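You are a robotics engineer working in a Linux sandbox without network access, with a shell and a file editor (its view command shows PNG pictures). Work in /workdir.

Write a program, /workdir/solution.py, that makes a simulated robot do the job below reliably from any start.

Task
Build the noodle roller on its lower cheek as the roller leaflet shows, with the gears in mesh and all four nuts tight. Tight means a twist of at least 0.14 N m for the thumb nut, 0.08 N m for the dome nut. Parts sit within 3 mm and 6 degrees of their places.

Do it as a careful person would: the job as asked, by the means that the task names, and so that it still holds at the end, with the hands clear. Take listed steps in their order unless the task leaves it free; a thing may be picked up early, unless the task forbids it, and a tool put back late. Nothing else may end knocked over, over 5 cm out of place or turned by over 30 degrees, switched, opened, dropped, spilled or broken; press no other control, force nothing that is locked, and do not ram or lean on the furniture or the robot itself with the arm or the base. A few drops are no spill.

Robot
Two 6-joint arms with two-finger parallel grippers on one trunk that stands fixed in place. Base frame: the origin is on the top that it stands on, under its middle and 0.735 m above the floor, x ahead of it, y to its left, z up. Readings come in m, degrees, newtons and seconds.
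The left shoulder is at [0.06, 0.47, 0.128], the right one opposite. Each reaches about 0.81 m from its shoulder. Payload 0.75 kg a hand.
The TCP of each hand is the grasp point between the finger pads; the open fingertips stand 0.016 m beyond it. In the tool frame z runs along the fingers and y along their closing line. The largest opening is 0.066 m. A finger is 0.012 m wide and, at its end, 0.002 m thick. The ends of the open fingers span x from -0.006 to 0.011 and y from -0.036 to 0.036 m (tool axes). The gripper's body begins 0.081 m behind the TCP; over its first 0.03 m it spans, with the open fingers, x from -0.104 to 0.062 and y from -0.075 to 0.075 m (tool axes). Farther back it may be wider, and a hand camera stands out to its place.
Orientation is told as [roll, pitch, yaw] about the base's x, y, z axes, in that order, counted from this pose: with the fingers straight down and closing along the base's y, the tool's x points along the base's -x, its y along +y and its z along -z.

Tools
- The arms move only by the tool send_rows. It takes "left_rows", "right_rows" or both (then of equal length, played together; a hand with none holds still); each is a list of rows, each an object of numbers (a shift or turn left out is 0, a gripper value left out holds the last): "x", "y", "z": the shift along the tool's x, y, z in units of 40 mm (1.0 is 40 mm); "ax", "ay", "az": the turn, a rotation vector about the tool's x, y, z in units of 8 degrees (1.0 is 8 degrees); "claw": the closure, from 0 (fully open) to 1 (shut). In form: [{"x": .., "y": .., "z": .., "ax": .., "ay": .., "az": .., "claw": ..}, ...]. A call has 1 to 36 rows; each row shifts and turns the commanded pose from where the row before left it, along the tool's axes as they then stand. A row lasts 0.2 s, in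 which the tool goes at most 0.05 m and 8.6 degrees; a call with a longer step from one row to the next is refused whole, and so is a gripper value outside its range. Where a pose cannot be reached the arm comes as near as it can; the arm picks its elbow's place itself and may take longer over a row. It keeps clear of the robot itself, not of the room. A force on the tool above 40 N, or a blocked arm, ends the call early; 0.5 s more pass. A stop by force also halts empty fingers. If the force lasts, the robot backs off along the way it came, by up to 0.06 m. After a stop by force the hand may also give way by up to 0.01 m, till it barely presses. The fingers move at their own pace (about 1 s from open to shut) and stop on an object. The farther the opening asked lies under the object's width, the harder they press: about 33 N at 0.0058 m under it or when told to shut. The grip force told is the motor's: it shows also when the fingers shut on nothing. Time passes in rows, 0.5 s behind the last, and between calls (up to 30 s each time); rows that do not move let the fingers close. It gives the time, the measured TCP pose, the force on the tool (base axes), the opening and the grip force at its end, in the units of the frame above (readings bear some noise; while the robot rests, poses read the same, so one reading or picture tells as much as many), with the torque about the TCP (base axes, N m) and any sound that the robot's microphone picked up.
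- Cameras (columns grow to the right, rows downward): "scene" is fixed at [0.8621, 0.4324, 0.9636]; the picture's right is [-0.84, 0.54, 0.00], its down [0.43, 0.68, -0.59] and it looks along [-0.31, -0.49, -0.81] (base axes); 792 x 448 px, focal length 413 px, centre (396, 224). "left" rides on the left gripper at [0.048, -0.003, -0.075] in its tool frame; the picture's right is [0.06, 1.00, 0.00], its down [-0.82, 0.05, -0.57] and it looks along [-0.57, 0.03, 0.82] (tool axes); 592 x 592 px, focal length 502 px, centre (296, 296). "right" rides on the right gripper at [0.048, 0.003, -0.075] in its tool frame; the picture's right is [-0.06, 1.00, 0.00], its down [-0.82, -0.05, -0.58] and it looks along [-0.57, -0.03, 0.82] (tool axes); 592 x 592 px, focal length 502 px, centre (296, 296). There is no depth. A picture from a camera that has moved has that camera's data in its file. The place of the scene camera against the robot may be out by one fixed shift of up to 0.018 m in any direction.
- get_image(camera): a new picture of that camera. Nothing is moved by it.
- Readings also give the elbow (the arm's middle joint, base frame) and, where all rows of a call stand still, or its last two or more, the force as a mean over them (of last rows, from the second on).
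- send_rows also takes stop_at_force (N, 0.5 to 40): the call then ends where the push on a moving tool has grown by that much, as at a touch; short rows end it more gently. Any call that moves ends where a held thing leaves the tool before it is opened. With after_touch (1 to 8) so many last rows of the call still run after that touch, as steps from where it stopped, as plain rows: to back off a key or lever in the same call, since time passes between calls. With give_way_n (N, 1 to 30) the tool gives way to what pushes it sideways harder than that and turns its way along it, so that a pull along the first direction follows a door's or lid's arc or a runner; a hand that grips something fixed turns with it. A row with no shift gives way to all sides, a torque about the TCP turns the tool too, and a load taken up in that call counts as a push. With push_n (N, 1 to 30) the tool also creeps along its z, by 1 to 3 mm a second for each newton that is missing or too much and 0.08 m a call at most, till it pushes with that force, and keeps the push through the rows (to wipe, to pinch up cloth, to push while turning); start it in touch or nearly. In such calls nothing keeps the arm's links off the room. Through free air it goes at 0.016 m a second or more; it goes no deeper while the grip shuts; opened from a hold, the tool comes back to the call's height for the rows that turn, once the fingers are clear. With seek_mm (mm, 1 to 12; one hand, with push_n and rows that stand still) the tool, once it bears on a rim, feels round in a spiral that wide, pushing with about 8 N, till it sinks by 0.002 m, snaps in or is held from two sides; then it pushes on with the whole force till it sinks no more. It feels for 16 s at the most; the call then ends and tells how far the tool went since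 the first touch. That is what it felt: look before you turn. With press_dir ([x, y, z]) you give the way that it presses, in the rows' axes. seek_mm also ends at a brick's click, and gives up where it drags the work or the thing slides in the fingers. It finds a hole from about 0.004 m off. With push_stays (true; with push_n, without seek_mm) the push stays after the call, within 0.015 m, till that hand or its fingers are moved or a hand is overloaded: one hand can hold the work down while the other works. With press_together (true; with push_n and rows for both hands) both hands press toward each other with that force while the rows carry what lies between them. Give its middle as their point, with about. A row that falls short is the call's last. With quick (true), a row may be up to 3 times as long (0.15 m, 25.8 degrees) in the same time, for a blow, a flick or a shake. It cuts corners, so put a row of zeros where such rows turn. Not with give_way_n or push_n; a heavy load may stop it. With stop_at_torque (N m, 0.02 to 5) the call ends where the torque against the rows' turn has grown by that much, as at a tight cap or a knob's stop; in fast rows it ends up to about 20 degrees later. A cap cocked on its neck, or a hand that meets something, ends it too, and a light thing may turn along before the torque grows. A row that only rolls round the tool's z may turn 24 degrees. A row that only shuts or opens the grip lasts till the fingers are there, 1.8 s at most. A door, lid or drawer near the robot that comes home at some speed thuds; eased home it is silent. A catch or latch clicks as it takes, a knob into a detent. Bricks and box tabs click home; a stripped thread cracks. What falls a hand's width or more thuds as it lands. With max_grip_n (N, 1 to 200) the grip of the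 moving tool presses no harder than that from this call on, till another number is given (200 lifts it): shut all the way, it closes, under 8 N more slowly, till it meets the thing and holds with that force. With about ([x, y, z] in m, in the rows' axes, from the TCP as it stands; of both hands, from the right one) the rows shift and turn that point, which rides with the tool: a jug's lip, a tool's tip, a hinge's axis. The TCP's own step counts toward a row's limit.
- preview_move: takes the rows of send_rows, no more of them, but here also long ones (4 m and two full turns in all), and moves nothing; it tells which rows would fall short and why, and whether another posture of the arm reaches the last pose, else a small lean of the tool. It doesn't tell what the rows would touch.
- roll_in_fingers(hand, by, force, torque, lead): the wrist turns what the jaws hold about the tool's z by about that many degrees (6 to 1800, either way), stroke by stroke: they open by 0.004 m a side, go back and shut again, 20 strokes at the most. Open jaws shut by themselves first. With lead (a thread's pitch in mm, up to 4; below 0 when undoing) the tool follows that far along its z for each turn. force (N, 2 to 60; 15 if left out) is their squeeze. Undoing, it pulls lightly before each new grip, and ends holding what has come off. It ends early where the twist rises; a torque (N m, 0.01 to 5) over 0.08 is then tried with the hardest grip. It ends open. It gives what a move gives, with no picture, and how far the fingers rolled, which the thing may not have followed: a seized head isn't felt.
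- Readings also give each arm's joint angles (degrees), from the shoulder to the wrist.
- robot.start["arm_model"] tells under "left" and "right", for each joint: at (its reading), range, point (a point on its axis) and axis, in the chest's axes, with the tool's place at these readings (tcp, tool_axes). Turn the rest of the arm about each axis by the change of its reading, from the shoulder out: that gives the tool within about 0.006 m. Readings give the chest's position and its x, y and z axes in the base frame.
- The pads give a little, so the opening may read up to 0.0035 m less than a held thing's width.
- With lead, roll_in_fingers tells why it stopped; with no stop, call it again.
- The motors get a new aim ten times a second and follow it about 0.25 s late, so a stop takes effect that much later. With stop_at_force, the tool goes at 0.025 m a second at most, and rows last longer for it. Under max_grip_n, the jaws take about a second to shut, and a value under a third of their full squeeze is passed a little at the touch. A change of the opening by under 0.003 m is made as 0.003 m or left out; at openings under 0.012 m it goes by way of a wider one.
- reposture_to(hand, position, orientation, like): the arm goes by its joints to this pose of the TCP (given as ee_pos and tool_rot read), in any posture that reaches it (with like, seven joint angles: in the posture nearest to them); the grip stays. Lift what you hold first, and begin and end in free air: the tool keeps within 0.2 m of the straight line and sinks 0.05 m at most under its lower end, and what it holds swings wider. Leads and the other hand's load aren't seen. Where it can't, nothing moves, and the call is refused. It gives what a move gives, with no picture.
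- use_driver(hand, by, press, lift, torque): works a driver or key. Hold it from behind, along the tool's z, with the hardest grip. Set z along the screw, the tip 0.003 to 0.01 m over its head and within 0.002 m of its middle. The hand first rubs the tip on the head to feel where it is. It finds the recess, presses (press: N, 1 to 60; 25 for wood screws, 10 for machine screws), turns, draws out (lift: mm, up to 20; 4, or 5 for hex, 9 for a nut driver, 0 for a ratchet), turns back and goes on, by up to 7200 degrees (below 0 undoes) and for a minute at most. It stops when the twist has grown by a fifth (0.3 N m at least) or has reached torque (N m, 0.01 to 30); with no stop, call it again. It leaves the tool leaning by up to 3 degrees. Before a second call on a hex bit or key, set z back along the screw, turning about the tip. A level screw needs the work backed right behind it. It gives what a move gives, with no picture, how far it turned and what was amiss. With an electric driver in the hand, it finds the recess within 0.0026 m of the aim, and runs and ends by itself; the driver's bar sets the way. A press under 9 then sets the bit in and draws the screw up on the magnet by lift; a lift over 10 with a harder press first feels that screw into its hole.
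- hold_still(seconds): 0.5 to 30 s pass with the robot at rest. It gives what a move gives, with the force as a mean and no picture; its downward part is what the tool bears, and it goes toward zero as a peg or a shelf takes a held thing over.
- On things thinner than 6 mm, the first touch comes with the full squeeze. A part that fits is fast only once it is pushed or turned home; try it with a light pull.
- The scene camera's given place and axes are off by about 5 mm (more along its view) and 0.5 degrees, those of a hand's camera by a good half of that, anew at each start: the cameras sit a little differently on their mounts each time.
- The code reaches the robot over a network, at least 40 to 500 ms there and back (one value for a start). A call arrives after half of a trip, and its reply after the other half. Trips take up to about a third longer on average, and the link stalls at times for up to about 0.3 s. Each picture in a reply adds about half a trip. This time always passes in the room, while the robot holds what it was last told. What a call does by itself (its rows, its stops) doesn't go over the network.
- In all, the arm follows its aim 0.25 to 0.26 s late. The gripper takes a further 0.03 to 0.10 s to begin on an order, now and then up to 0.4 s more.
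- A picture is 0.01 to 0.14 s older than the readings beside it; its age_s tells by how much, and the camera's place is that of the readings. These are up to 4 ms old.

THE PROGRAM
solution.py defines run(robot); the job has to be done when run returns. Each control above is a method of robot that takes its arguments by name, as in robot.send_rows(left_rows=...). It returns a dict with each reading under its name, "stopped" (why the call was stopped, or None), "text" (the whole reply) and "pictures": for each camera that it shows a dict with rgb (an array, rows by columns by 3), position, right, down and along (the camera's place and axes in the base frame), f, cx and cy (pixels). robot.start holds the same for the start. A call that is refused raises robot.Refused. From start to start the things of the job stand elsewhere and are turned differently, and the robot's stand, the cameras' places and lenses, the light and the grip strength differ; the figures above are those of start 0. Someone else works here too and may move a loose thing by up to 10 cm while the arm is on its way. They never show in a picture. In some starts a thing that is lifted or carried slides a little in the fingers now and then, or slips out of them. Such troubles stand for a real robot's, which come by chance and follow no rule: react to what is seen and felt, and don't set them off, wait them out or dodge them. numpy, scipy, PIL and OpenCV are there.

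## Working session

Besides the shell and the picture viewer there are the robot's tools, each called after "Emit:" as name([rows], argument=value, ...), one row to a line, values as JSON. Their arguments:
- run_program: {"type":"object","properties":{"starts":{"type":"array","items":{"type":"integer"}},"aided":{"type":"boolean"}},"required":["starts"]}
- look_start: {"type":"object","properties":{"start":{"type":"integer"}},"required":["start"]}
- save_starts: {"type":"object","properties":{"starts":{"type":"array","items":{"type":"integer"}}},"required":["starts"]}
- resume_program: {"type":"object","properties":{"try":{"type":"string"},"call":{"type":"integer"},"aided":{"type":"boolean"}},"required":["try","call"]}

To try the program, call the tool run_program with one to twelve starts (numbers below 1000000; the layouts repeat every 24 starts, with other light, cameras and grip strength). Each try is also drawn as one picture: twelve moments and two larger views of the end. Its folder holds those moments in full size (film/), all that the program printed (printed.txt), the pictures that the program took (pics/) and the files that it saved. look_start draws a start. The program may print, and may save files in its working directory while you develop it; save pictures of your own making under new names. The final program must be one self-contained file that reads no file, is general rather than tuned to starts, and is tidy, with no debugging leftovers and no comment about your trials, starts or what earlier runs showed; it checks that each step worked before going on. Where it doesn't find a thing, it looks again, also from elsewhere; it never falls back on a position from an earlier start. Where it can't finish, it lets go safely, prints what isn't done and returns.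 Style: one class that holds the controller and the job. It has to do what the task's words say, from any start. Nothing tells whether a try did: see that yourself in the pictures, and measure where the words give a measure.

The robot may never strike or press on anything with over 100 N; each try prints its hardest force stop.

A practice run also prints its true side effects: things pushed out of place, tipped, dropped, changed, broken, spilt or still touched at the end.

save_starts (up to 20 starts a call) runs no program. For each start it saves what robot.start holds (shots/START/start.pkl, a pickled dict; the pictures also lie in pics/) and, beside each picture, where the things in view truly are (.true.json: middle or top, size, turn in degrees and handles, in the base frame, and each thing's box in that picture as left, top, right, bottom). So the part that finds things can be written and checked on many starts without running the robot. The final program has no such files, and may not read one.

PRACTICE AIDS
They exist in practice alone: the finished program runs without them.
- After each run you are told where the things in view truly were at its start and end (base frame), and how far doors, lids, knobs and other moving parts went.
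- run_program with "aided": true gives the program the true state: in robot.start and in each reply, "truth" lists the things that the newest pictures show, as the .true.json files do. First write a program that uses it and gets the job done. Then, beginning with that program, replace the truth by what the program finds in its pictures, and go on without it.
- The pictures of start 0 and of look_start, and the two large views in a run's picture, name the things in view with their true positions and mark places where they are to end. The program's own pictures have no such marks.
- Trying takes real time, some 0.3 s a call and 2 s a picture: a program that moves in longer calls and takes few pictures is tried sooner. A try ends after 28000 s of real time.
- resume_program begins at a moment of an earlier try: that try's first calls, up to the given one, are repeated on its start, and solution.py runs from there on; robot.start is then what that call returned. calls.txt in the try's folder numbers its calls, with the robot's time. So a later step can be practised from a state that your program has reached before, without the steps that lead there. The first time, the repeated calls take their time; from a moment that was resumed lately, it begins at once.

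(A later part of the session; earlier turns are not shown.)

```bash
cd /workdir && cat src/e_finding.py src/f_planning.py
```

```text
    # ------------------------------------------------------------ finding parts

    def missing(self):
        return Counter(seat.kind for seat in SEATS) - Counter(part.kind for part in self.parts)

    def forget(self, part):
        self.parts = [other for other in self.parts if other is not part]

    def detect(self, views):
        """Adds the missing kinds of parts that the views show."""
        for view in views:
            colour = mat_colour(view, self.solids())
            view.mat = view.arm.mat = view.arm.mat if colour is None else colour
        peaks = tint_peaks(views, self.solids())
        for material, kinds in MATERIALS.items():
            for _, place in sorted(peaks[material][:9], key=lambda peak: distances(peak[1], self.leaflet) < 0.025):
                wanted = [kind for kind in kinds if kind in self.missing()]
                if wanted and clearance(place[None], 0, self.solids()[1:]) > 5 * MM:
                    inland = (np.abs(place - BOARD.pose[:3, 3]) < BOARD.half - 0.02)[:2].all()
                    grounds = np.linspace(BOARD_TOP, 0, 1 if inland else 6)
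                    self.adopt(*self.recognise(wanted, views, place, 7 * MM, grounds))

    def recognise(self, kinds, views, place, doubt, grounds):
        """The share seen, the kind and the pose of what fits best near a place; the usual attitudes are tried first."""
        best, solids = (0.0, None, None), self.solids()
        for stage, kind in product((0, 1), kinds):
            if best[0] < SURE_SHARE:
                shape, reach = SHAPES[kind], 0.35 * SHAPES[kind].radius + doubt
                if kind in ATTITUDES:
                    fits = [search(shape, ATTITUDES[kind][stage], views, place, reach, solids, grounds)]
                else:
                    fits = [search_cheek(views, place + (0, 0, 0.03 * stage), self.parts[0].pose, solids)]
                if kind in TALL and stage == 0:
                    fits.append(search_standing(shape, views, place, reach, solids, grounds[0]))
                for pose, share in fits:
                    if share > best[0] and clearance(placed(pose, [shape.middle]), 0, solids) > MM:
                        best = share, kind, at_rest(shape, pose)
        LOG('detect', best[1], round(best[0], 2), place * 1e3)
        return best

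    def adopt(self, share, kind, pose):
        if share > LIKELY_SHARE:
            self.add(kind, pose)

    def confirm(self, part, views):
        """Fits a loose part anew where it was last, and forgets it if it is not there."""
        seen, share = self.refit(part, part.pose, views, [5, 5, 5, 3, 3, 3])
        LOG('confirm', part.kind, DIFF(shift(*part.pose[:3, 3]), seen, part.pose), '%.2f' % share)
        part.pose = at_rest(part.shape, seen)
        sunk = clearance(placed(seen, part.shape.points), 0, [BOARD]) < -4 * MM
        inside = clearance(placed(seen, [part.shape.middle]), 0, self.solids(part)) < -MM
        if share < part.least_share + 0.08 or sunk or inside:
            self.forget(part)

    def look_round(self, place, radius):
        """Pictures of a place from above and from both sides, by the nearer hand."""
        arm = min(self.arms.values(), key=lambda arm: norm(place - placed(arm.base, arm.shoulder)))
        self.park(self.other(arm))
        views = [self.look(arm, place, swing, slant, 0.24 + radius, lowest=0.07 + 1.8 * radius)
                 for swing, slant in ((0, 5), (55, 38), (-55, 38))]
        return [view for view in views if view]

    def refind(self, part):
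        """Looks for a loose part at and round the place where it was last."""
        place = placed(part.pose, part.shape.middle) * (1, 1, 0)
        views = self.look_round(place + (0, 0, 0.025), part.shape.radius)
        self.confirm(part, views)
        if views and part.kind in self.missing():
            self.detect(views)
        best = 0.0, None, None
        for height in self.ledges(place):
            if part.kind in self.missing() and best[0] < SURE_SHARE:
                spot = place + (0, 0, height + 0.01)
                sights = views if height < 0.06 else self.look_round(spot, part.shape.radius)
                found = self.recognise([part.kind], sights, spot, 0.045 - 0.2 * part.shape.radius, np.array([height]))
                best = found if found[0] > best[0] else best
        self.adopt(*best)

    def ledges(self, place):
        """The heights of the flat tops round a place."""
        tops = [(solid.pose[2, 3] + solid.half[2], solid) for solid in self.solids()
                if not solid.round and solid.half[:2].min() > 0.012 and tilt_of(solid.pose) < 6]
        return sorted({round(top, 3) for top, solid in tops if distances(place + (0, 0, top), solid) < 0.035})

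    def search_bench(self, turn):
        """Looks over the whole bench again, from other places in each turn, and finds the loose parts anew."""
        views = []
        for arm in self.arms.values():
            self.park(self.other(arm))
            side = -SIDE[arm.hand]
            for x, y, swing, slant in SURVEY:
                target = np.array([x + 45 * np.cos(2 * turn), side * y + 45 * np.sin(2 * turn), 15]) * MM
                views.append(self.look(arm, target, (-1) ** turn * side * swing, slant + 6, 0.36, lowest=0.21))
        views = [view for view in views if view]
        for part in self.parts:
            if part.home is None:
                middle = placed(part.pose, part.shape.middle)
                self.confirm(part, varied([view for view in views if in_sight(view, middle[None])[0]], middle, 5))
        self.detect(views)

    # ------------------------------------------------------------ choosing grips

    def misgiving(self, tools):
        """What it costs to try attitudes of the hand again that have led to mishaps in this step."""
        return sum(4.0 * ((tools[..., :3, :3] * failed[:3, :3]).sum((-1, -2)) > 2.85) for failed in self.failures[1:])

    def stance(self, arm, tools, opening, solids, rise):
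        """Joint angles for tool poses that the hand has to leave straight upward, and what speaks against each."""
        joints, raised = self.solve(arm, tools), self.solve(arm, shift(z=rise) @ tools)
        margin = np.minimum(self.margin(arm, joints), self.margin(arm, raised))
        slope, upward = np.abs(tools[:, 2, 1]), tools[:, 2, 2]
        lowest = (tools[:, 2, :3] @ HAND_CORNERS.T).min(1) + tools[:, 2, 3]
        cost = 25 / (np.abs(margin) + 3) + 12 * slope + 4 * (1 + upward) + self.misgiving(tools)
        cost[(margin < 0) | (slope > 0.5) | (upward > 0.1) | (lowest < 2 * MM)] = np.inf
        return Record(arm=arm, joints=joints, raised=raised, cost=cost, opening=opening, solids=solids, crowding={})

    def crowding(self, stance, index):
        """What the things around add to the cost of one of a stance's poses, and of the way up from it."""
        if index not in stance.crowding:
            cost = 0.0
            for joints, wanted in zip(np.linspace(stance.joints[index], stance.raised[index], 3), (0.5, 1, 1.5)):
                hand = stance.arm, joints, stance.solids, stance.opening
                room = self.room(*hand, caution=3.5)
                tight = room < 0 and (room < -0.015 or self.room(*hand, caution=wanted) < 0)
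                if tight and (room < -0.015 or self.room(*hand, caution=wanted / 2) < 0):
                    cost = np.inf
                    break
                cost = max(cost, TIGHT_COST * tight - 0.5 * room / MM)
            stance.crowding[index] = cost
        return stance.crowding[index]

    def easiest(self, stance, bound=np.inf):
        """The cost and the number of a stance's best pose; the number is None if no cost is under the bound."""
        best = None
        for index in np.argsort(stance.cost):
            if stance.cost[index] >= bound:
                break
            if stance.cost[index] + self.crowding(stance, index) < bound:
                bound, best = stance.cost[index] + stance.crowding[index], index
        return bound, best

    def grips(self, arm, part, site, pose, rise):
        """The stance for a site's grips, with the part in a pose."""
        key = arm.hand, id(site), pose.tobytes()
        if key not in self.stances:
            solids = self.solids(part) + solids_at(pose, part.shape.solids)
            self.stances[key] = self.stance(arm, pose @ site.tools, site.width + JAW_PLAY, solids, rise)
        return self.stances[key]

    def transfer(self, part, start, goal=None, bound=np.inf):
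        """The best way to bring a part to a pose, or else to its seat, in one grip; None if none is under the bound."""
        end, rise = (self.seat_pose(part), part.seat.depth + HOVER) if goal is None else (goal, LIFT)
        keyed = goal is None or part.shape.period == 360
        turns, plan = np.arange(0, 360, keyed * part.shape.period or 10), None
        for site, arm in product(GRIP_SITES[part.kind], self.arms.values()):
            if site is JOURNAL and max(tilt_of(start), tilt_of(end)) > 25:
                continue
            take = self.grips(arm, part, site, start, LIFT)
            costs = take.cost + site.cost + site.blindness * (goal is None)
            first = np.flatnonzero(costs < bound)
            if not len(first):
                continue
            put = self.grips(arm, part, site, end, rise)
            first, turn = grid(first, turns)
            last = (first + turn * len(AZIMUTHS) // 360) % len(AZIMUTHS)
            costs = costs[first] + put.cost[last] + abs(take.joints[first] - put.joints[last])[:, 5] / 80
            for k in np.argsort(costs):
                if costs[k] >= bound:
                    break
                known = costs[k] + put.crowding.get(last[k], 0)
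                if known < bound and known + self.crowding(take, first[k]) < bound:
                    cost = costs[k] + take.crowding[first[k]] + self.crowding(put, last[k])
                    if cost < bound:
                        bound, plan = cost, Record(cost=cost, part=part, arm=arm, site=site, tool=site.tools[first[k]],
                                                   turn=spin("z", turn[k]), goal=goal)
        return plan

    def free_spots(self, part):
        """Roomy places on the board, the best first; by turns they are handy for one arm, the other, and both."""
        x, y = grid(np.arange(-0.03, 0.215, 0.01), np.arange(-0.33, 0.335, 0.01))
        spots, cramped, chosen = np.c_[x, y, np.full_like(x, BOARD_TOP)], 0, []
        things = [solid for solid in self.solids(part) if solid is not self.fixtures[0]]
        for height, wanted, weight in ((0.005, part.shape.radius + 0.03, 10), (0.11, 0.095, 2)):
            room = np.min([distances(spots + (0, 0, height), solid) for solid in things], axis=0)
            cramped += weight * np.maximum(wanted - room, 0)
        far = [abs(norm((spots - placed(arm.base, arm.shoulder))[:, :2]) - 0.45) for arm in self.arms.values()]
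        for strain in (*far, np.maximum(*far)) * 5:
            chosen.append(spots[(cramped + strain).argmin()])
            cramped += norm(spots - chosen[-1]) < 0.045
        return chosen

    def resting_places(self, part):
        """Poses in which the part can be set down, each with the upright pose at the same place and its cost."""
        own = [shift(*np.array(place) * MM) for kind, place in KIT_PLACES if kind == part.kind and kind != "sleeve"]
        places = [Record(pose=pose, upright=None, cost=REGRIP_COST) for pose in own]
        for rank, spot in enumerate(self.free_spots(part)):
            poses = [resting(part.shape, attitude, spot) for attitude in RESTS[part.kind]]
            for pose in poses:
                if tilt_of(pose) < 45:
                    places.append(Record(pose=pose, upright=None, cost=REGRIP_COST + 7 * (rank > 2)))
                elif rank <= 2:
                    places.append(Record(pose=pose, upright=(own + poses)[0], cost=2 * REGRIP_COST))
        return sorted(places, key=lambda place: place.cost)

    def choose(self, seat):
        """The next move toward filling a seat: straight there, or to where the part can be gripped better; or None."""
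        self.stances, best = {}, Record(cost=HOPELESS, part=None)
        parts = [part for part in self.parts if part.kind == seat.kind and part.home is None]
        for part in parts:
            part.seat, part.turn = seat, np.eye(4)
            part.mate = min(self.fitted(seat.mate), key=lambda mate: norm((mate.home - seat.pose)[:3, 3]))
            best = self.transfer(part, part.pose, None, best.cost) or best
        for part in parts:
            for place in self.resting_places(part) if best.cost > REGRIP_COST + 5 else []:
                first = self.transfer(part, part.pose, place.pose, best.cost - place.cost - 2)
                sequels = [(None, 0)] + (place.upright is not None) * [(place.upright, 2 * REGRIP_COST)]
                for end, more in sequels if first else []:
                    so_far = first.cost + place.cost + more
                    second = self.transfer(part, place.pose, end, best.cost - so_far)
                    if second:
                        best, first.cost = first, so_far + second.cost
                        break
        return best if best.part else None

    def later_cost(self, part, pose):
        """What it will cost to take a part from this pose once the assembly has grown up to its step."""
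        step = max(k for k, seat in enumerate(SEATS) if seat.kind == part.kind)
        grown = [solid for seat in SEATS[:step] for solid in solids_at(seat.pose, SHAPES[seat.kind].solids)]
        cost = HOPELESS
        for site, arm in product(GRIP_SITES[part.kind], self.arms.values()):
            stance = self.stance(arm, pose @ site.tools, site.width + JAW_PLAY, self.solids(part) + grown, LIFT)
            stance.cost += site.cost
            cost, _ = self.easiest(stance, cost)
            if cost < REGRIP_COST:
                break
        return cost

    def rescue(self):
        """A move that takes a part from where the growing assembly would bar the way to it; or None."""
        self.stances = {}
        for part in self.parts:
            cost = self.later_cost(part, part.pose) if part.home is None and part.kind != "upper cheek" else 0
            for place in self.resting_places(part) if cost > TIGHT_COST else []:
                plan = self.transfer(part, part.pose, place.pose, cost - place.cost)
                if plan and self.later_cost(part, place.pose) < REGRIP_COST:
                    return plan
        return None

    # ------------------------------------------------------------ choosing how to turn nuts

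    def over_nut(self, nut, attitude, height, bite):
        """The tool pose whose axis goes through a nut at this height, with the fingertips a bite past its top."""
        middle = placed(self.seat_pose(nut), (0, 0, height + THREADS[nut.kind].top - 4.5 * MM))
        return shift(*middle) @ attitude @ shift(z=bite + 4.5 * MM * attitude[..., 2, 2] - FINGERTIP[2])

    def stroke(self, nut, stance, height, solids, firm=False):
        """The best stroke for a nut at this height: a tool pose, and the angles between which it can turn clockwise.

        A light stroke rolls the wrist; a firm one swings the whole hand round the nut's own axis.
        """
        def leeway(angles):
            swung = about(self.seat_pose(nut)[:3, 3], spin("z", -angles)) @ tool
            tools, reached = swung if firm else tool @ spin("z", angles), 0
            for angle, joints, slope in zip(angles, self.solve(arm, tools), np.abs(tools[:, 2, 1])):
                if (slope > min(0.3, (2 * bite - 7 * MM) / width) or self.margin(arm, joints) < 0
                        or self.room(arm, joints + SAG, solids, width + JAW_PLAY, caution=0.5) < 0):
                    break
                reached = angle
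            return reached

        arm, width = stance.arm, THREADS[nut.kind].width
        turns, best = np.linspace(0, 24 if firm else 47, 9), Record(worth=0, length=0)
        for bite in BITES:
            if best.length < 2 * turns[-1]:
                tool = self.over_nut(nut, stance.attitude, height, bite) @ shift(-(2.5 if firm else 1.5) * MM)
                first, last = leeway(-turns), leeway(turns)
                worth = (last - first) * (bite + 10 * MM)
                if worth > best.worth:
                    best = Record(worth=worth, tool=tool, first=first, last=last, length=last - first)
        return best

    def upright_attitudes(self, nut):
        """For each arm and several directions, the least lean at which it reaches the nut; the least come first."""
        found, leans = [], np.arange(0, 50)
        for arm, swing in product(self.arms.values(), (0, -15, 15, -30, 30, -50, 50)):
            attitudes = leaning(heading(nut.pose[:3, 3] - placed(arm.base, arm.shoulder)) + swing, leans)
            tools = self.over_nut(nut, attitudes, 0, 8 * MM) @ spin("z", 180)
            elbow = self.solve(arm, tools)[:, 2] - max(arm.offsets[2], 0)
            raised = self.solve(arm, shift(z=8 * MM) @ tools @ shift(z=-HOVER))
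            for index in np.flatnonzero((elbow > np.where(leans < 10, 55, 34)) & (self.margin(arm, raised) > 0))[:1]:
                found.append((leans[index] + abs(swing) / 50, arm, attitudes[index]))
        return sorted(found, key=lambda entry: entry[0])

    def knob_hold(self, arm, more_solids):
        """A hand's best grip on the crank's knob; its cost is infinite if there is none."""
        (crank,) = self.fitted("crank")
        holds = self.stance(arm, crank.pose @ KNOB.tools, KNOB.width + JAW_PLAY, self.solids() + more_solids, LIFT)
        cost, index = self.easiest(holds)
        return Record(cost=cost, arm=arm, tool=KNOB.tools[index or 0], joints=holds.joints[index or 0])

    def nut_stance(self, nut, bound=np.inf):
        """How a hand best stands over a nut, and for the dome nut how the other one holds the crank meanwhile."""
        best = Record(cost=bound, arm=None)
        for cost, arm, attitude in self.upright_attitudes(nut):
            solids, hold = self.solids(nut), None
            if nut.kind == "dome nut" and cost + 11 < best.cost:
                tool = self.over_nut(nut, attitude, 0, 8 * MM)
                rolling = solids_at(tool, ROLLING_HAND) + self.body(arm, self.solve(arm, tool))[-1:]
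                hold = self.knob_hold(self.other(arm), rolling)
                cost += hold.cost
                solids += self.body(hold.arm, hold.joints, KNOB.width + JAW_PLAY)
            for roll in (180, 0, 135, 225, 90, 270, 45, 315):
                stance = Record(arm=arm, attitude=attitude @ spin("z", roll), hold=hold, rise=MM, twists=[],
                                drags=[WRIST_DRAG] * 3, cost=cost + 4 * abs(np.sin(np.radians(roll))))
                if stance.cost + 11 < best.cost and abs(stance.attitude[2, 1]) < 0.15:
                    light, firm = (self.stroke(nut, stance, 0, solids, firm).worth for firm in (False, True))
                    stance.cost += 20 / light + 2 / firm + self.misgiving(stance.attitude) if light * firm else np.inf
                    best = min(best, stance, key=lambda option: option.cost)
        return best

    def handier_crank(self, nut, bound):
        """How far from its place the crank should stand to bring the dome nut's cost under the bound; or None."""
        (crank,), best = self.fitted("crank"), None
        standing = crank.pose
        for aside in (0, 40, -40):
            crank.pose = standing @ spin("z", yaw_of(crank.seat.pose) + aside - yaw_of(crank.home))
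            stance = self.nut_stance(nut, bound)
            if stance.arm:
                bound, best = stance.cost, aside
        crank.pose = standing
        return best
```

```bash
cd /workdir && cat src/g_handling.py; ls runs/027_start94/v | tail -150 | head -60 | tr '\n' ' '; grep -n -E 'pick|CHECK' runs/027_start94/log.txt | cut -c1-120 | head -50
```

```text
    # ------------------------------------------------------------ handling parts

    def refit(self, part, pose, views, spread, pivot=None):
        pivot = shift(*placed(pose, part.shape.middle)) if pivot is None else pivot
        pose, share = track(part.shape, pose, views, pivot, spread, self.solids(part), part.least_share + 0.25)
        return true_phase(pose, views, self.solids(part)) if part.kind == "gear" else pose, share

    def play(self, arm, part):
        """The freedom of a part between a hand's fingers, just let go by them, or on its thread."""
        ahead, axis = unit(np.cross(self.tool(arm)[:3, 1], part.pose[:3, 2])), part.pose[:3, 2]
        pivot = frame(np.c_[ahead, np.cross(axis, ahead), axis], placed(part.pose, part.site.centre))
        yaw = 4 if part.shape.period else 0.01
        if part.home is not None:
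            return pivot, [0.8, 0.8, yaw, 0.5, 0.5, 2]
        return pivot, [0.5, 2, yaw, 2, 0.4, 1.5] if part.holder else [1.5, 1.5, yaw, 0.9, 0.9, 3]

    def check_grip(self, arm, *views):
        """Sees how the part lies in the fingers; tells whether it is seen there."""
        part, tool = arm.held, self.tool(arm)
        part.pose = tool @ part.grip
        pivot, spread = self.play(arm, part)
        seen, share = self.refit(part, part.pose, views, spread, pivot)
        LOG('grip', part.kind, DIFF(pivot, seen, part.pose), '%.2f' % share, arm.width)
        part.pose, part.grip = seen, inverse(tool) @ seen
        return share > part.least_share

    def pick(self, plan):
        arm, part = plan.arm, plan.part
        self.make_way(arm, part.pose @ plan.tool)
        self.open_for(arm, part.pose @ plan.tool, plan.site.width)
        self.travel(arm, self.solve(arm, shift(z=LIFT) @ part.pose @ plan.tool))
        self.glide(arm, shift(z=LIFT - 8 * MM) @ part.pose @ plan.tool)
        yaw = 3 if part.shape.period or 5 < tilt_of(part.pose) < 175 else 0.01
        seen, share = self.refit(part, part.pose, [self.snapshot(arm)], [0.01, 0.01, yaw, 2, 2, 0.1])
        LOG('pick', part.kind, plan.arm.hand, 'L%d' % ((180 - tilt_of(plan.tool)) * np.sign(plan.tool[2, 0])), 'c%d' % plan.cost, 'stage' if plan.goal is not None else '', (seen - part.pose)[:3, 3] * 1e3, '%.2f' % share)
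        if share < part.least_share - 0.08 or gap(seen, part.pose)[1] > 20:
            raise Trouble(f"the {part.kind} is not where it was")
        part.pose, part.site, part.turn = seen, plan.site, plan.turn
        self.grasp(arm, part, plan.tool)
        tool = self.tool(arm)
        self.glide(arm, shift(z=LIFT) @ tool, 5 * MM)
        if (self.tool(arm) - tool)[2, 3] < LIFT / 4:
            self.glide(arm, tool, push=0)
            self.release(arm)
            raise Trouble(f"the {part.kind} is stuck")
        if not self.check_grip(arm, self.snapshot(arm)):
            raise Trouble(f"the {part.kind} is not seen in the fingers")

    def grasp(self, arm, part, tool):
        """Comes down to a tool pose given in the part's frame, and shuts the fingers there."""
        self.glide(arm, shift(z=3 * MM) @ part.pose @ tool)
        self.settle(arm, shift(z=0.7 * MM) @ part.pose @ tool)
        self.jaws(arm, 0)
        if not -3.2 * MM < arm.width - part.site.width < 2 * MM:
            raise Trouble(f"the fingers missed the {part.kind}")
        off = placed(inverse(self.tool(arm)) @ part.pose, part.site.centre) - placed(inverse(tool), part.site.centre)
        part.grip = shift(*off * (1, 0, 1)) @ inverse(tool)
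        arm.held, part.holder = part, arm

    def release(self, arm):
        """Lets go of the part and rises from it."""
        part = arm.held
        self.glide(arm, self.tool(arm), push=0)
        part.pose = self.tool(arm) @ part.grip
        self.jaws(arm, part.site.width + JAW_PLAY)
        arm.held = part.holder = None
        self.glide(arm, shift(z=LIFT) @ self.tool(arm))

    def require_room(self, arm, tool):
        if not self.fits_in(arm, self.solve(arm, tool)):
            raise Trouble(f"the {arm.held.kind} has shifted too far in the fingers")

    def rack(self, arm, goal):
        """Stands the held roller in its hole of the rack."""
        roller = arm.held
        for aside in ASIDES:
            hole = shift(*self.play(arm, roller)[0][:3, 0] * aside) @ goal
            self.settle(arm, shift(z=17 * MM) @ hole @ inverse(roller.grip), roller.grip[:3, 3])
            if self.sink(arm, hole, 10 * MM, 2):
                self.sink(arm, hole, 1.5 * MM, 8)
                return
        raise Trouble(f"the {roller.kind} does not enter its rack")

    def set_down(self, arm, goal):
        """Puts the held part down on the bench and sees how it has come to rest."""
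        part, tool = arm.held, goal @ inverse(arm.held.grip)
        self.require_room(arm, tool)
        self.make_way(arm, tool)
        self.travel(arm, self.solve(arm, shift(z=LIFT) @ tool))
        self.check_grip(arm, self.snapshot(arm))
        if "roller" in part.kind and tilt_of(goal) < 1:
            self.rack(arm, goal)
        else:
            lowest = [placed(pose, part.shape.points)[:, 2].min() for pose in (goal, tool @ part.grip)]
            tool = shift(z=lowest[0] - lowest[1]) @ tool
            self.glide(arm, shift(z=4 * MM) @ tool)
            self.glide(arm, tool, 2 * MM, push=1.5)
        self.release(arm)
        self.refind(part)

    def put_aside(self, arm):
        """Sets the held part down wherever its present grip allows."""
        part = arm.held
        turns = spin("z", np.arange(0, 360, 360 if part.shape.period == 360 else 15))
        goals = np.vstack([place.pose @ turns for place in self.resting_places(part)])
        stance = self.stance(arm, goals @ inverse(part.grip), part.site.width + JAW_PLAY, self.solids(), LIFT)
        stance.cost += REGRIP_COST * 2 * (tilt_of(goals) > 45) + np.abs(stance.joints - self.joints(arm))[:, 5] / 50
        _, index = self.easiest(stance)
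        if index is None:
            raise Trouble(f"there is no place to put the {part.kind} down")
        self.set_down(arm, goals[index])

    # ------------------------------------------------------------ assembling

    def fitted(self, kind=None):
        return [part for part in self.parts if part.home is not None and kind in (None, part.kind)]

    def locate_assembly(self, views, members):
        """Follows the assembly, which may have slid in its nest or ridden up on a peg of it."""
        framework = [member for member in members if member.kind in FRAMEWORK]
        others = self.solids(*framework)
        for arm in self.arms.values():
            others += solids_at(self.tool(arm) @ arm.held.grip, arm.held.shape.solids) if arm.held else []
        pose, share = track(joined(framework), self.assembly, views, self.assembly @ shift(*ASSEMBLY_MIDDLE),
                            [1, 1, 3, 3, 3, 1], others, 0.55, gain=0.22)
        LOG(quiet=(share < .55 or tilt_of(pose) > 1) and LOG('ASSEMBLY', '%.2f' % share, DIFF(shift(*ASSEMBLY_MIDDLE), pose, np.eye(4))))
        level = shift(*placed(pose, ASSEMBLY_MIDDLE)[:2]) @ spin("z", yaw_of(pose)) @ shift(*-ASSEMBLY_MIDDLE[:2])
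        self.assembly = level if tilt_of(pose) < 1.5 else pose
        for member in members:
            member.pose = self.assembly @ member.home
        return share

    def inspect(self, arm, part):
        """Fits the assembly and a part at it to the pictures of both hands; returns the share seen of the part."""
        views = [self.snapshot(arm), self.snapshot(self.other(arm))]
        members = [member for member in self.fitted() if member is not part]
        self.locate_assembly(views, members)
        if part.holder:
            self.check_grip(arm, *views)
            if part.mate.kind == "bush":
                self.check_bush(part, views)
        else:
            (pivot, spread), goal = self.play(arm, part), self.seat_pose(part)
            guesses = part.pose, shift(z=(part.pose - goal)[2, 3] * (part.kind in THREADS)) @ goal
            fits = [self.refit(part, guess, views, spread, pivot) for guess in guesses]
            part.pose, _ = max(fits, key=lambda fit: fit[1])
        share = self.fit_together(arm, part, members, views)
        if part.holder:
            part.grip = inverse(self.tool(arm)) @ part.pose
        return share

    def fit_together(self, arm, part, members, views):
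        """Refines the poses of a part, of the assembly and of its members in one fit; returns the part's share seen.

        All ends up as this arm sees it; the other camera gets a motion of its own.
        """
        middle = self.assembly @ shift(*ASSEMBLY_MIDDLE)
        freedoms = [self.play(arm, part), (middle, [0.3, 0.3, 1, 1.5, 1.5, 0.7]), (middle, [0.3, 0.3, 0.3, 1, 1, 1])]
        views[1].movers, movers = [2], [[0]]
        LOG(quiet=(P0 := part.pose, V0 := views[1].pose))
        for member in members:
            turning = member.kind in TURNING
            movers.append([1])
            if turning or member is part.mate:
                movers[-1] = [len(freedoms), 1]
                freedoms.append((member.pose, [0.25, 0.25, 5 if turning else 0.01, 0.2, 0.2, 0.1]))
        for sharpness, reaches in ((1, (6, 5, 4, 3)), (4, (4, 3, 2, 2))):
            close = closeups(views, placed(part.pose, part.shape.middle), 0.2, sharpness)
            bodies = [(body.shape, body.pose, numbers) for body, numbers in zip([part] + members, movers)]
            motions = fit_bodies(bodies, freedoms, close, reaches, self.solids(part, *members))
            for body, numbers in zip([part] + members, movers):
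                body.pose = moved(body.pose, motions, numbers)
            self.assembly = motions[1] @ self.assembly
            for view in views + close:
                view.pose = inverse(moved(np.eye(4), motions, view.movers)) @ view.pose
        for member in members:
            member.home = member.home @ spin("z", yaw_of(inverse(self.assembly @ member.home) @ member.pose))
        LOG('see', DIFF(freedoms[0][0], part.pose, P0), '%.2f' % agreement(part.shape, part.pose, close, self.solids(part)), 'A', DIFF(middle, self.assembly, np.eye(4)), 'O', DIFF(middle, views[1].pose, V0)[3:], 'M', (part.mate.pose @ inverse(self.assembly @ part.mate.home) @ part.pose - part.pose)[:2, 3] * 1e3)
        return agreement(part.shape, part.pose, close, self.solids(part))

    def check_bush(self, roller, views):
        """Makes sure that the bush under a held roller is still in its hole."""
        bush = roller.mate
        others = self.solids(bush) + solids_at(roller.pose, roller.shape.solids)
        _, share = track(bush.shape, bush.pose, views, bush.pose, [0.3, 0.3, 0.01, 1, 1, 0.5], others, 0.35, gain=0.25)
        if share < 0.35:
            raise self.lost(bush)

    def lost(self, part):
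        """Opens the step of a part again that seems to have left the assembly, and has the part looked for."""
        part.home = None
        self.in_work.append(part)
        return Trouble(f"the {part.kind} has left the assembly")

    @staticmethod
    def seat_pose(part):
        """Where the part is to end, going by how its mate stands now."""
        pose = part.mate.pose @ inverse(part.mate.home) @ part.seat.pose @ part.turn
        return pose @ spin("z", wrapped(yaw_of(part.mate.pose) - yaw_of(pose), 90) if part.kind in KEYED else 0)

    def height(self, arm, goal):
        return (self.tool(arm) @ arm.held.grip - goal)[2, 3]

    def lower(self, arm, goal, stride, push=0, sway=0):
        """Takes the held part a stride down toward its goal, swaying it round with the wrist; returns its height."""
        tool, point, height = goal @ inverse(arm.held.grip), arm.held.grip[:3, 3], self.height(arm, goal)
        count = 13 if sway else 2 + int(stride / (6 * MM))
        heights = np.linspace(height, max(height - stride, -MM), count + 1)[1:]
        path = np.array(self.line(arm, shift(z=heights) @ tool, point))
        phase, swell = np.arange(count) * 2 * np.pi / 5, np.sqrt(np.sin(np.linspace(0.3, np.pi, count)).clip(0))
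        circle_round = np.c_[np.cos(phase), np.sin(phase)] * sway * swell[:, None]
        path[:, 3:5] += circle_round @ np.linalg.pinv(jacobian(arm, path[0], point)[3:5, 3:5]).T
        self.follow(arm, path, push=push)
        LOG(' low %.0f %d %.1f' % (stride * 1e3, push, sway * 1e3), (self.tool(arm) @ arm.held.grip - goal)[:3, 3] * 1e3)
        return self.height(arm, goal)

    def trim(self, arm):
        """Turns the goal of a round part a little if its grip has come out so that the arm would be cramped there."""
        part, turns = arm.held, np.arange(-12, 13, 3)
        if not part.shape.period or "roller" in part.kind:
            tools = self.seat_pose(part) @ spin("z", turns) @ inverse(part.grip)
            stance = self.stance(arm, tools, part.site.width + JAW_PLAY, self.solids(), part.seat.depth + HOVER)
            stance.cost += 1.5 * np.sqrt(np.abs(turns))
            _, index = self.easiest(stance)
            LOG(quiet=index != 4 and LOG('trim', index is not None and turns[index], stance.crowding.get(4), _))
            if index is not None:
                part.turn = part.turn @ spin("z", turns[index])

    def hover(self, arm, depth, aside):
        """Brings the held part to just over this height above its seat, looking until both stay as they were seen.

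        The part is taken to lie so far aside in the direction in which the hand's camera sees it least well.
        """
        part = arm.held
        for _ in range(4):
            tool = self.seat_pose(part) @ inverse(part.grip)
            self.glide(arm, shift(z=depth + 9 * MM) @ tool, point=part.grip[:3, 3])
            if self.inspect(arm, part) < part.least_share - 0.05:
                raise Trouble(f"the {part.kind} is not seen in the fingers")
            self.trim(arm)
            distance, angle = gap(tool, self.seat_pose(part) @ inverse(part.grip))
            if distance < 3 * MM and angle < 3:
                break
        part.grip = inverse(self.tool(arm)) @ shift(*self.play(arm, part)[0][:3, 0] * aside) @ part.pose
        tool = self.seat_pose(part) @ inverse(part.grip)
        self.require_room(arm, tool)
        self.settle(arm, shift(z=depth + 3 * MM) @ tool, part.grip[:3, 3])

    def sink(self, arm, goal, until, hardest):
        """Lowers the part to a height, pushing harder and swaying where it sticks; tells whether it got there."""
        part, height, push = arm.held, self.height(arm, goal), 0
        while height > until and push <= hardest:
            stride = 30 * MM if part.kind == "sleeve" and height < part.seat.depth - 10 * MM else 8 * MM
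            before, height = height, self.lower(arm, goal, *((2 * MM, push, 1.3 * MM) if push else (stride,)))
            push = 0 if before - height > (2 * MM if push else 0.6 * stride) else 2 * push or 2
        return height <= until

    def enter(self, arm, depth):
        """Takes the held part a little way into or onto what it meets at this height above its seat."""
        for aside in ASIDES:
            self.hover(arm, depth, aside)
            if self.sink(arm, self.seat_pose(arm.held), depth - 3 * MM, 4):
                return
        raise Trouble(f"the {arm.held.kind} does not enter")

    def mesh(self, arm):
        """Turns the second gear, and its roller with it, until its teeth drop between those of the first."""
        gear, (first,) = arm.held, self.fitted("gear")
        if not self.sink(arm, self.seat_pose(gear), 19 * MM, 16):
            return
        for trial in (0, 0, 4, -4, 8, -8):
            self.inspect(arm, gear)
            phase = yaw_of(first.home) + yaw_of(inverse(self.assembly) @ gear.pose)
            turn = spin("z", yaw_of(inverse(self.seat_pose(gear)) @ gear.pose) + wrapped(15 - phase, 30) + trial)
            LOG('mesh', phase, yaw_of(turn))
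            gear.mate.home, gear.mate.pose = gear.mate.home @ turn, gear.mate.pose @ turn
            turned = shift(z=13 * MM) @ self.seat_pose(gear) @ inverse(gear.grip)
            self.glide(arm, turned, point=gear.grip[:3, 3], push=0)
            if self.sink(arm, self.seat_pose(gear), 7 * MM, 4):
                return

    def book(self, part, doubt=0.0):
        """Counts a part as fitted if it stands in its seat, or a nut on its thread; tells whether it does."""
        off = (part.pose - self.seat_pose(part))[:3, 3]
        LOG('seated', part.kind, off * 1e3, 'yaw %.1f' % yaw_of(inverse(self.seat_pose(part)) @ part.pose))
        if norm(off[:2]) < 2 * MM + doubt and off[2] < part.seat.spare + doubt:
            turn = spin("z", yaw_of(inverse(self.assembly @ part.seat.pose) @ part.pose))
            part.home = shift(z=off[2] * (part.kind in THREADS)) @ part.seat.pose @ turn
        return part.home is not None

    def insert(self, arm):
        """Puts the held part into its seat; a nut goes as far as the start of its thread."""
        part = arm.held
        self.trim(arm)
        way = shift(z=np.linspace(part.seat.depth + HOVER, 0, 4)) @ self.seat_pose(part) @ inverse(part.grip)
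        self.make_way(arm, *way)
        self.travel(arm, self.solve(arm, way[0]))
        self.enter(arm, part.seat.depth)
        if part.kind == "upper cheek":
            self.enter(arm, ROD_ENDS)
        if part.kind == "gear" and self.fitted("gear"):
            self.mesh(arm)
        for hardest in (8, 16, 16):
            if not arm.held:
                self.grasp(arm, part, inverse(part.grip))
            self.sink(arm, self.seat_pose(part), part.seat.spare, hardest)
            self.release(arm)
            if self.inspect(arm, part) < 0.35 or norm((part.pose - self.seat_pose(part))[:2, 3]) > 3 * MM:
                break
            if self.book(part):
                return
        raise Trouble(f"the {part.kind} does not go home")

    def find_on_mate(self, part):
        """Sees whether a part that got away over its seat has slid onto its mate."""
        goal = self.seat_pose(part)
        if norm((part.pose - goal)[:2, 3]) > 0.015:
            return False
        views = self.look_round(placed(goal, part.shape.middle), part.shape.radius)
        spread = [2, 2, 4 if part.shape.period else 0.01, 1, 1, 3]
        guesses = shift(z=np.arange(0, min(part.seat.depth, 0.03), 0.008)) @ goal
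        pose, share = max((self.refit(part, guess, views, spread) for guess in guesses), key=lambda fit: fit[1])
        off = (pose - goal)[:3, 3]
        LOG('on mate', part.kind, off * 1e3, '%.2f' % share)
        if share < part.least_share + 0.1 or norm(off[:2]) > 4 * MM or off[2] < -3 * MM:
            return False
        part.pose = pose
        self.book(part, doubt=MM)
        return True
1180.jpg 1180.pk 1183.jpg 1183.pk 1186.jpg 1186.pk 1189.jpg 1189.pk 1192.jpg 1192.pk 1196.jpg 1196.pk 1199.jpg 1199.pk 1202.jpg 1202.pk 1205.jpg 1205.pk 1208.jpg 1208.pk 1211.jpg 1211.pk 1214.jpg 1214.pk 1217.jpg 1217.pk 1220.jpg 1220.pk 1223.jpg 1223.pk 1226.jpg 1226.pk 1229.jpg 1229.pk 1232.jpg 1232.pk 1235.jpg 1235.pk 1239.jpg 1239.pk 1242.jpg 1242.pk 1245.jpg 1245.pk 1248.jpg 1248.pk 1251.jpg 1251.pk 1254.jpg 1254.pk 1257.jpg 1257.pk 1260.jpg 1260.pk 1263.jpg 1263.pk 1266.jpg 1266.pk 1269.jpg 1269.pk 15:[91 132s] CHECK bush
16:[96 173s] pick bush right L-39 c3  [ 0.19 -0.37  0.05] 0.89
24:[118 204s] CHECK bush
25:[122 221s] pick bush right L-14 c9  [-0.62 -0.13  0.  ] 0.88
33:[142 256s] CHECK short roller
34:[146 268s] pick short roller right L30 c5  [-0.05 -0.03  0.02] 0.74
42:[166 297s] CHECK long roller
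43:[170 306s] pick long roller right L54 c8  [-0.17 -0.46 -0.  ] 0.79
60:[210 365s] CHECK sleeve
61:[216 383s] pick sleeve right L63 c7  [-0.14 -0.4   0.  ] 0.76
77:[245 431s] CHECK sleeve
78:[251 451s] pick sleeve left L48 c8  [-0.24 -0.1   0.03] 0.75
93:[283 501s] CHECK sleeve
94:[289 517s] pick sleeve right L24 c4  [ 0.07 -0.12  0.02] 0.79
106:[313 553s] CHECK upper cheek
107:[319 568s] pick upper cheek left L-12 c10  [ 0.3  -0.19  0.27] 0.81
121:[345 607s] CHECK bush
122:[351 620s] pick bush right L27 c3  [-0.52  0.12  0.01] 0.91
133:[375 654s] CHECK bush
134:[381 673s] pick bush left L42 c4  [0.11 0.01 0.03] 0.76
147:[406 708s] CHECK thumb nut
148:[410 719s] pick thumb nut left L-17 c2  [0.16 0.01 0.01] 0.49
155:[432 747s] CHECK screw
264:[596 1094s] CHECK thumb nut
265:[602 1110s] pick thumb nut left L27 c3  [-0.74  0.32  0.  ] 0.60
272:[622 1139s] CHECK screw
342:[742 1396s] CHECK thumb nut
343:[747 1409s] pick thumb nut left L48 c4  [ 0.4  -0.45  0.  ] 0.39
354:[776 1448s] CHECK screw
441:[929 1841s] CHECK gear
442:[933 1851s] pick gear right L-30 c3  [-0.34  0.26  0.02] 0.87
450:[956 1891s] CHECK gear
451:[962 1915s] pick gear left L-75 c40 stage [ 0.02  1.21 -0.02] 0.55
487:[1407 2675s] CHECK end
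```

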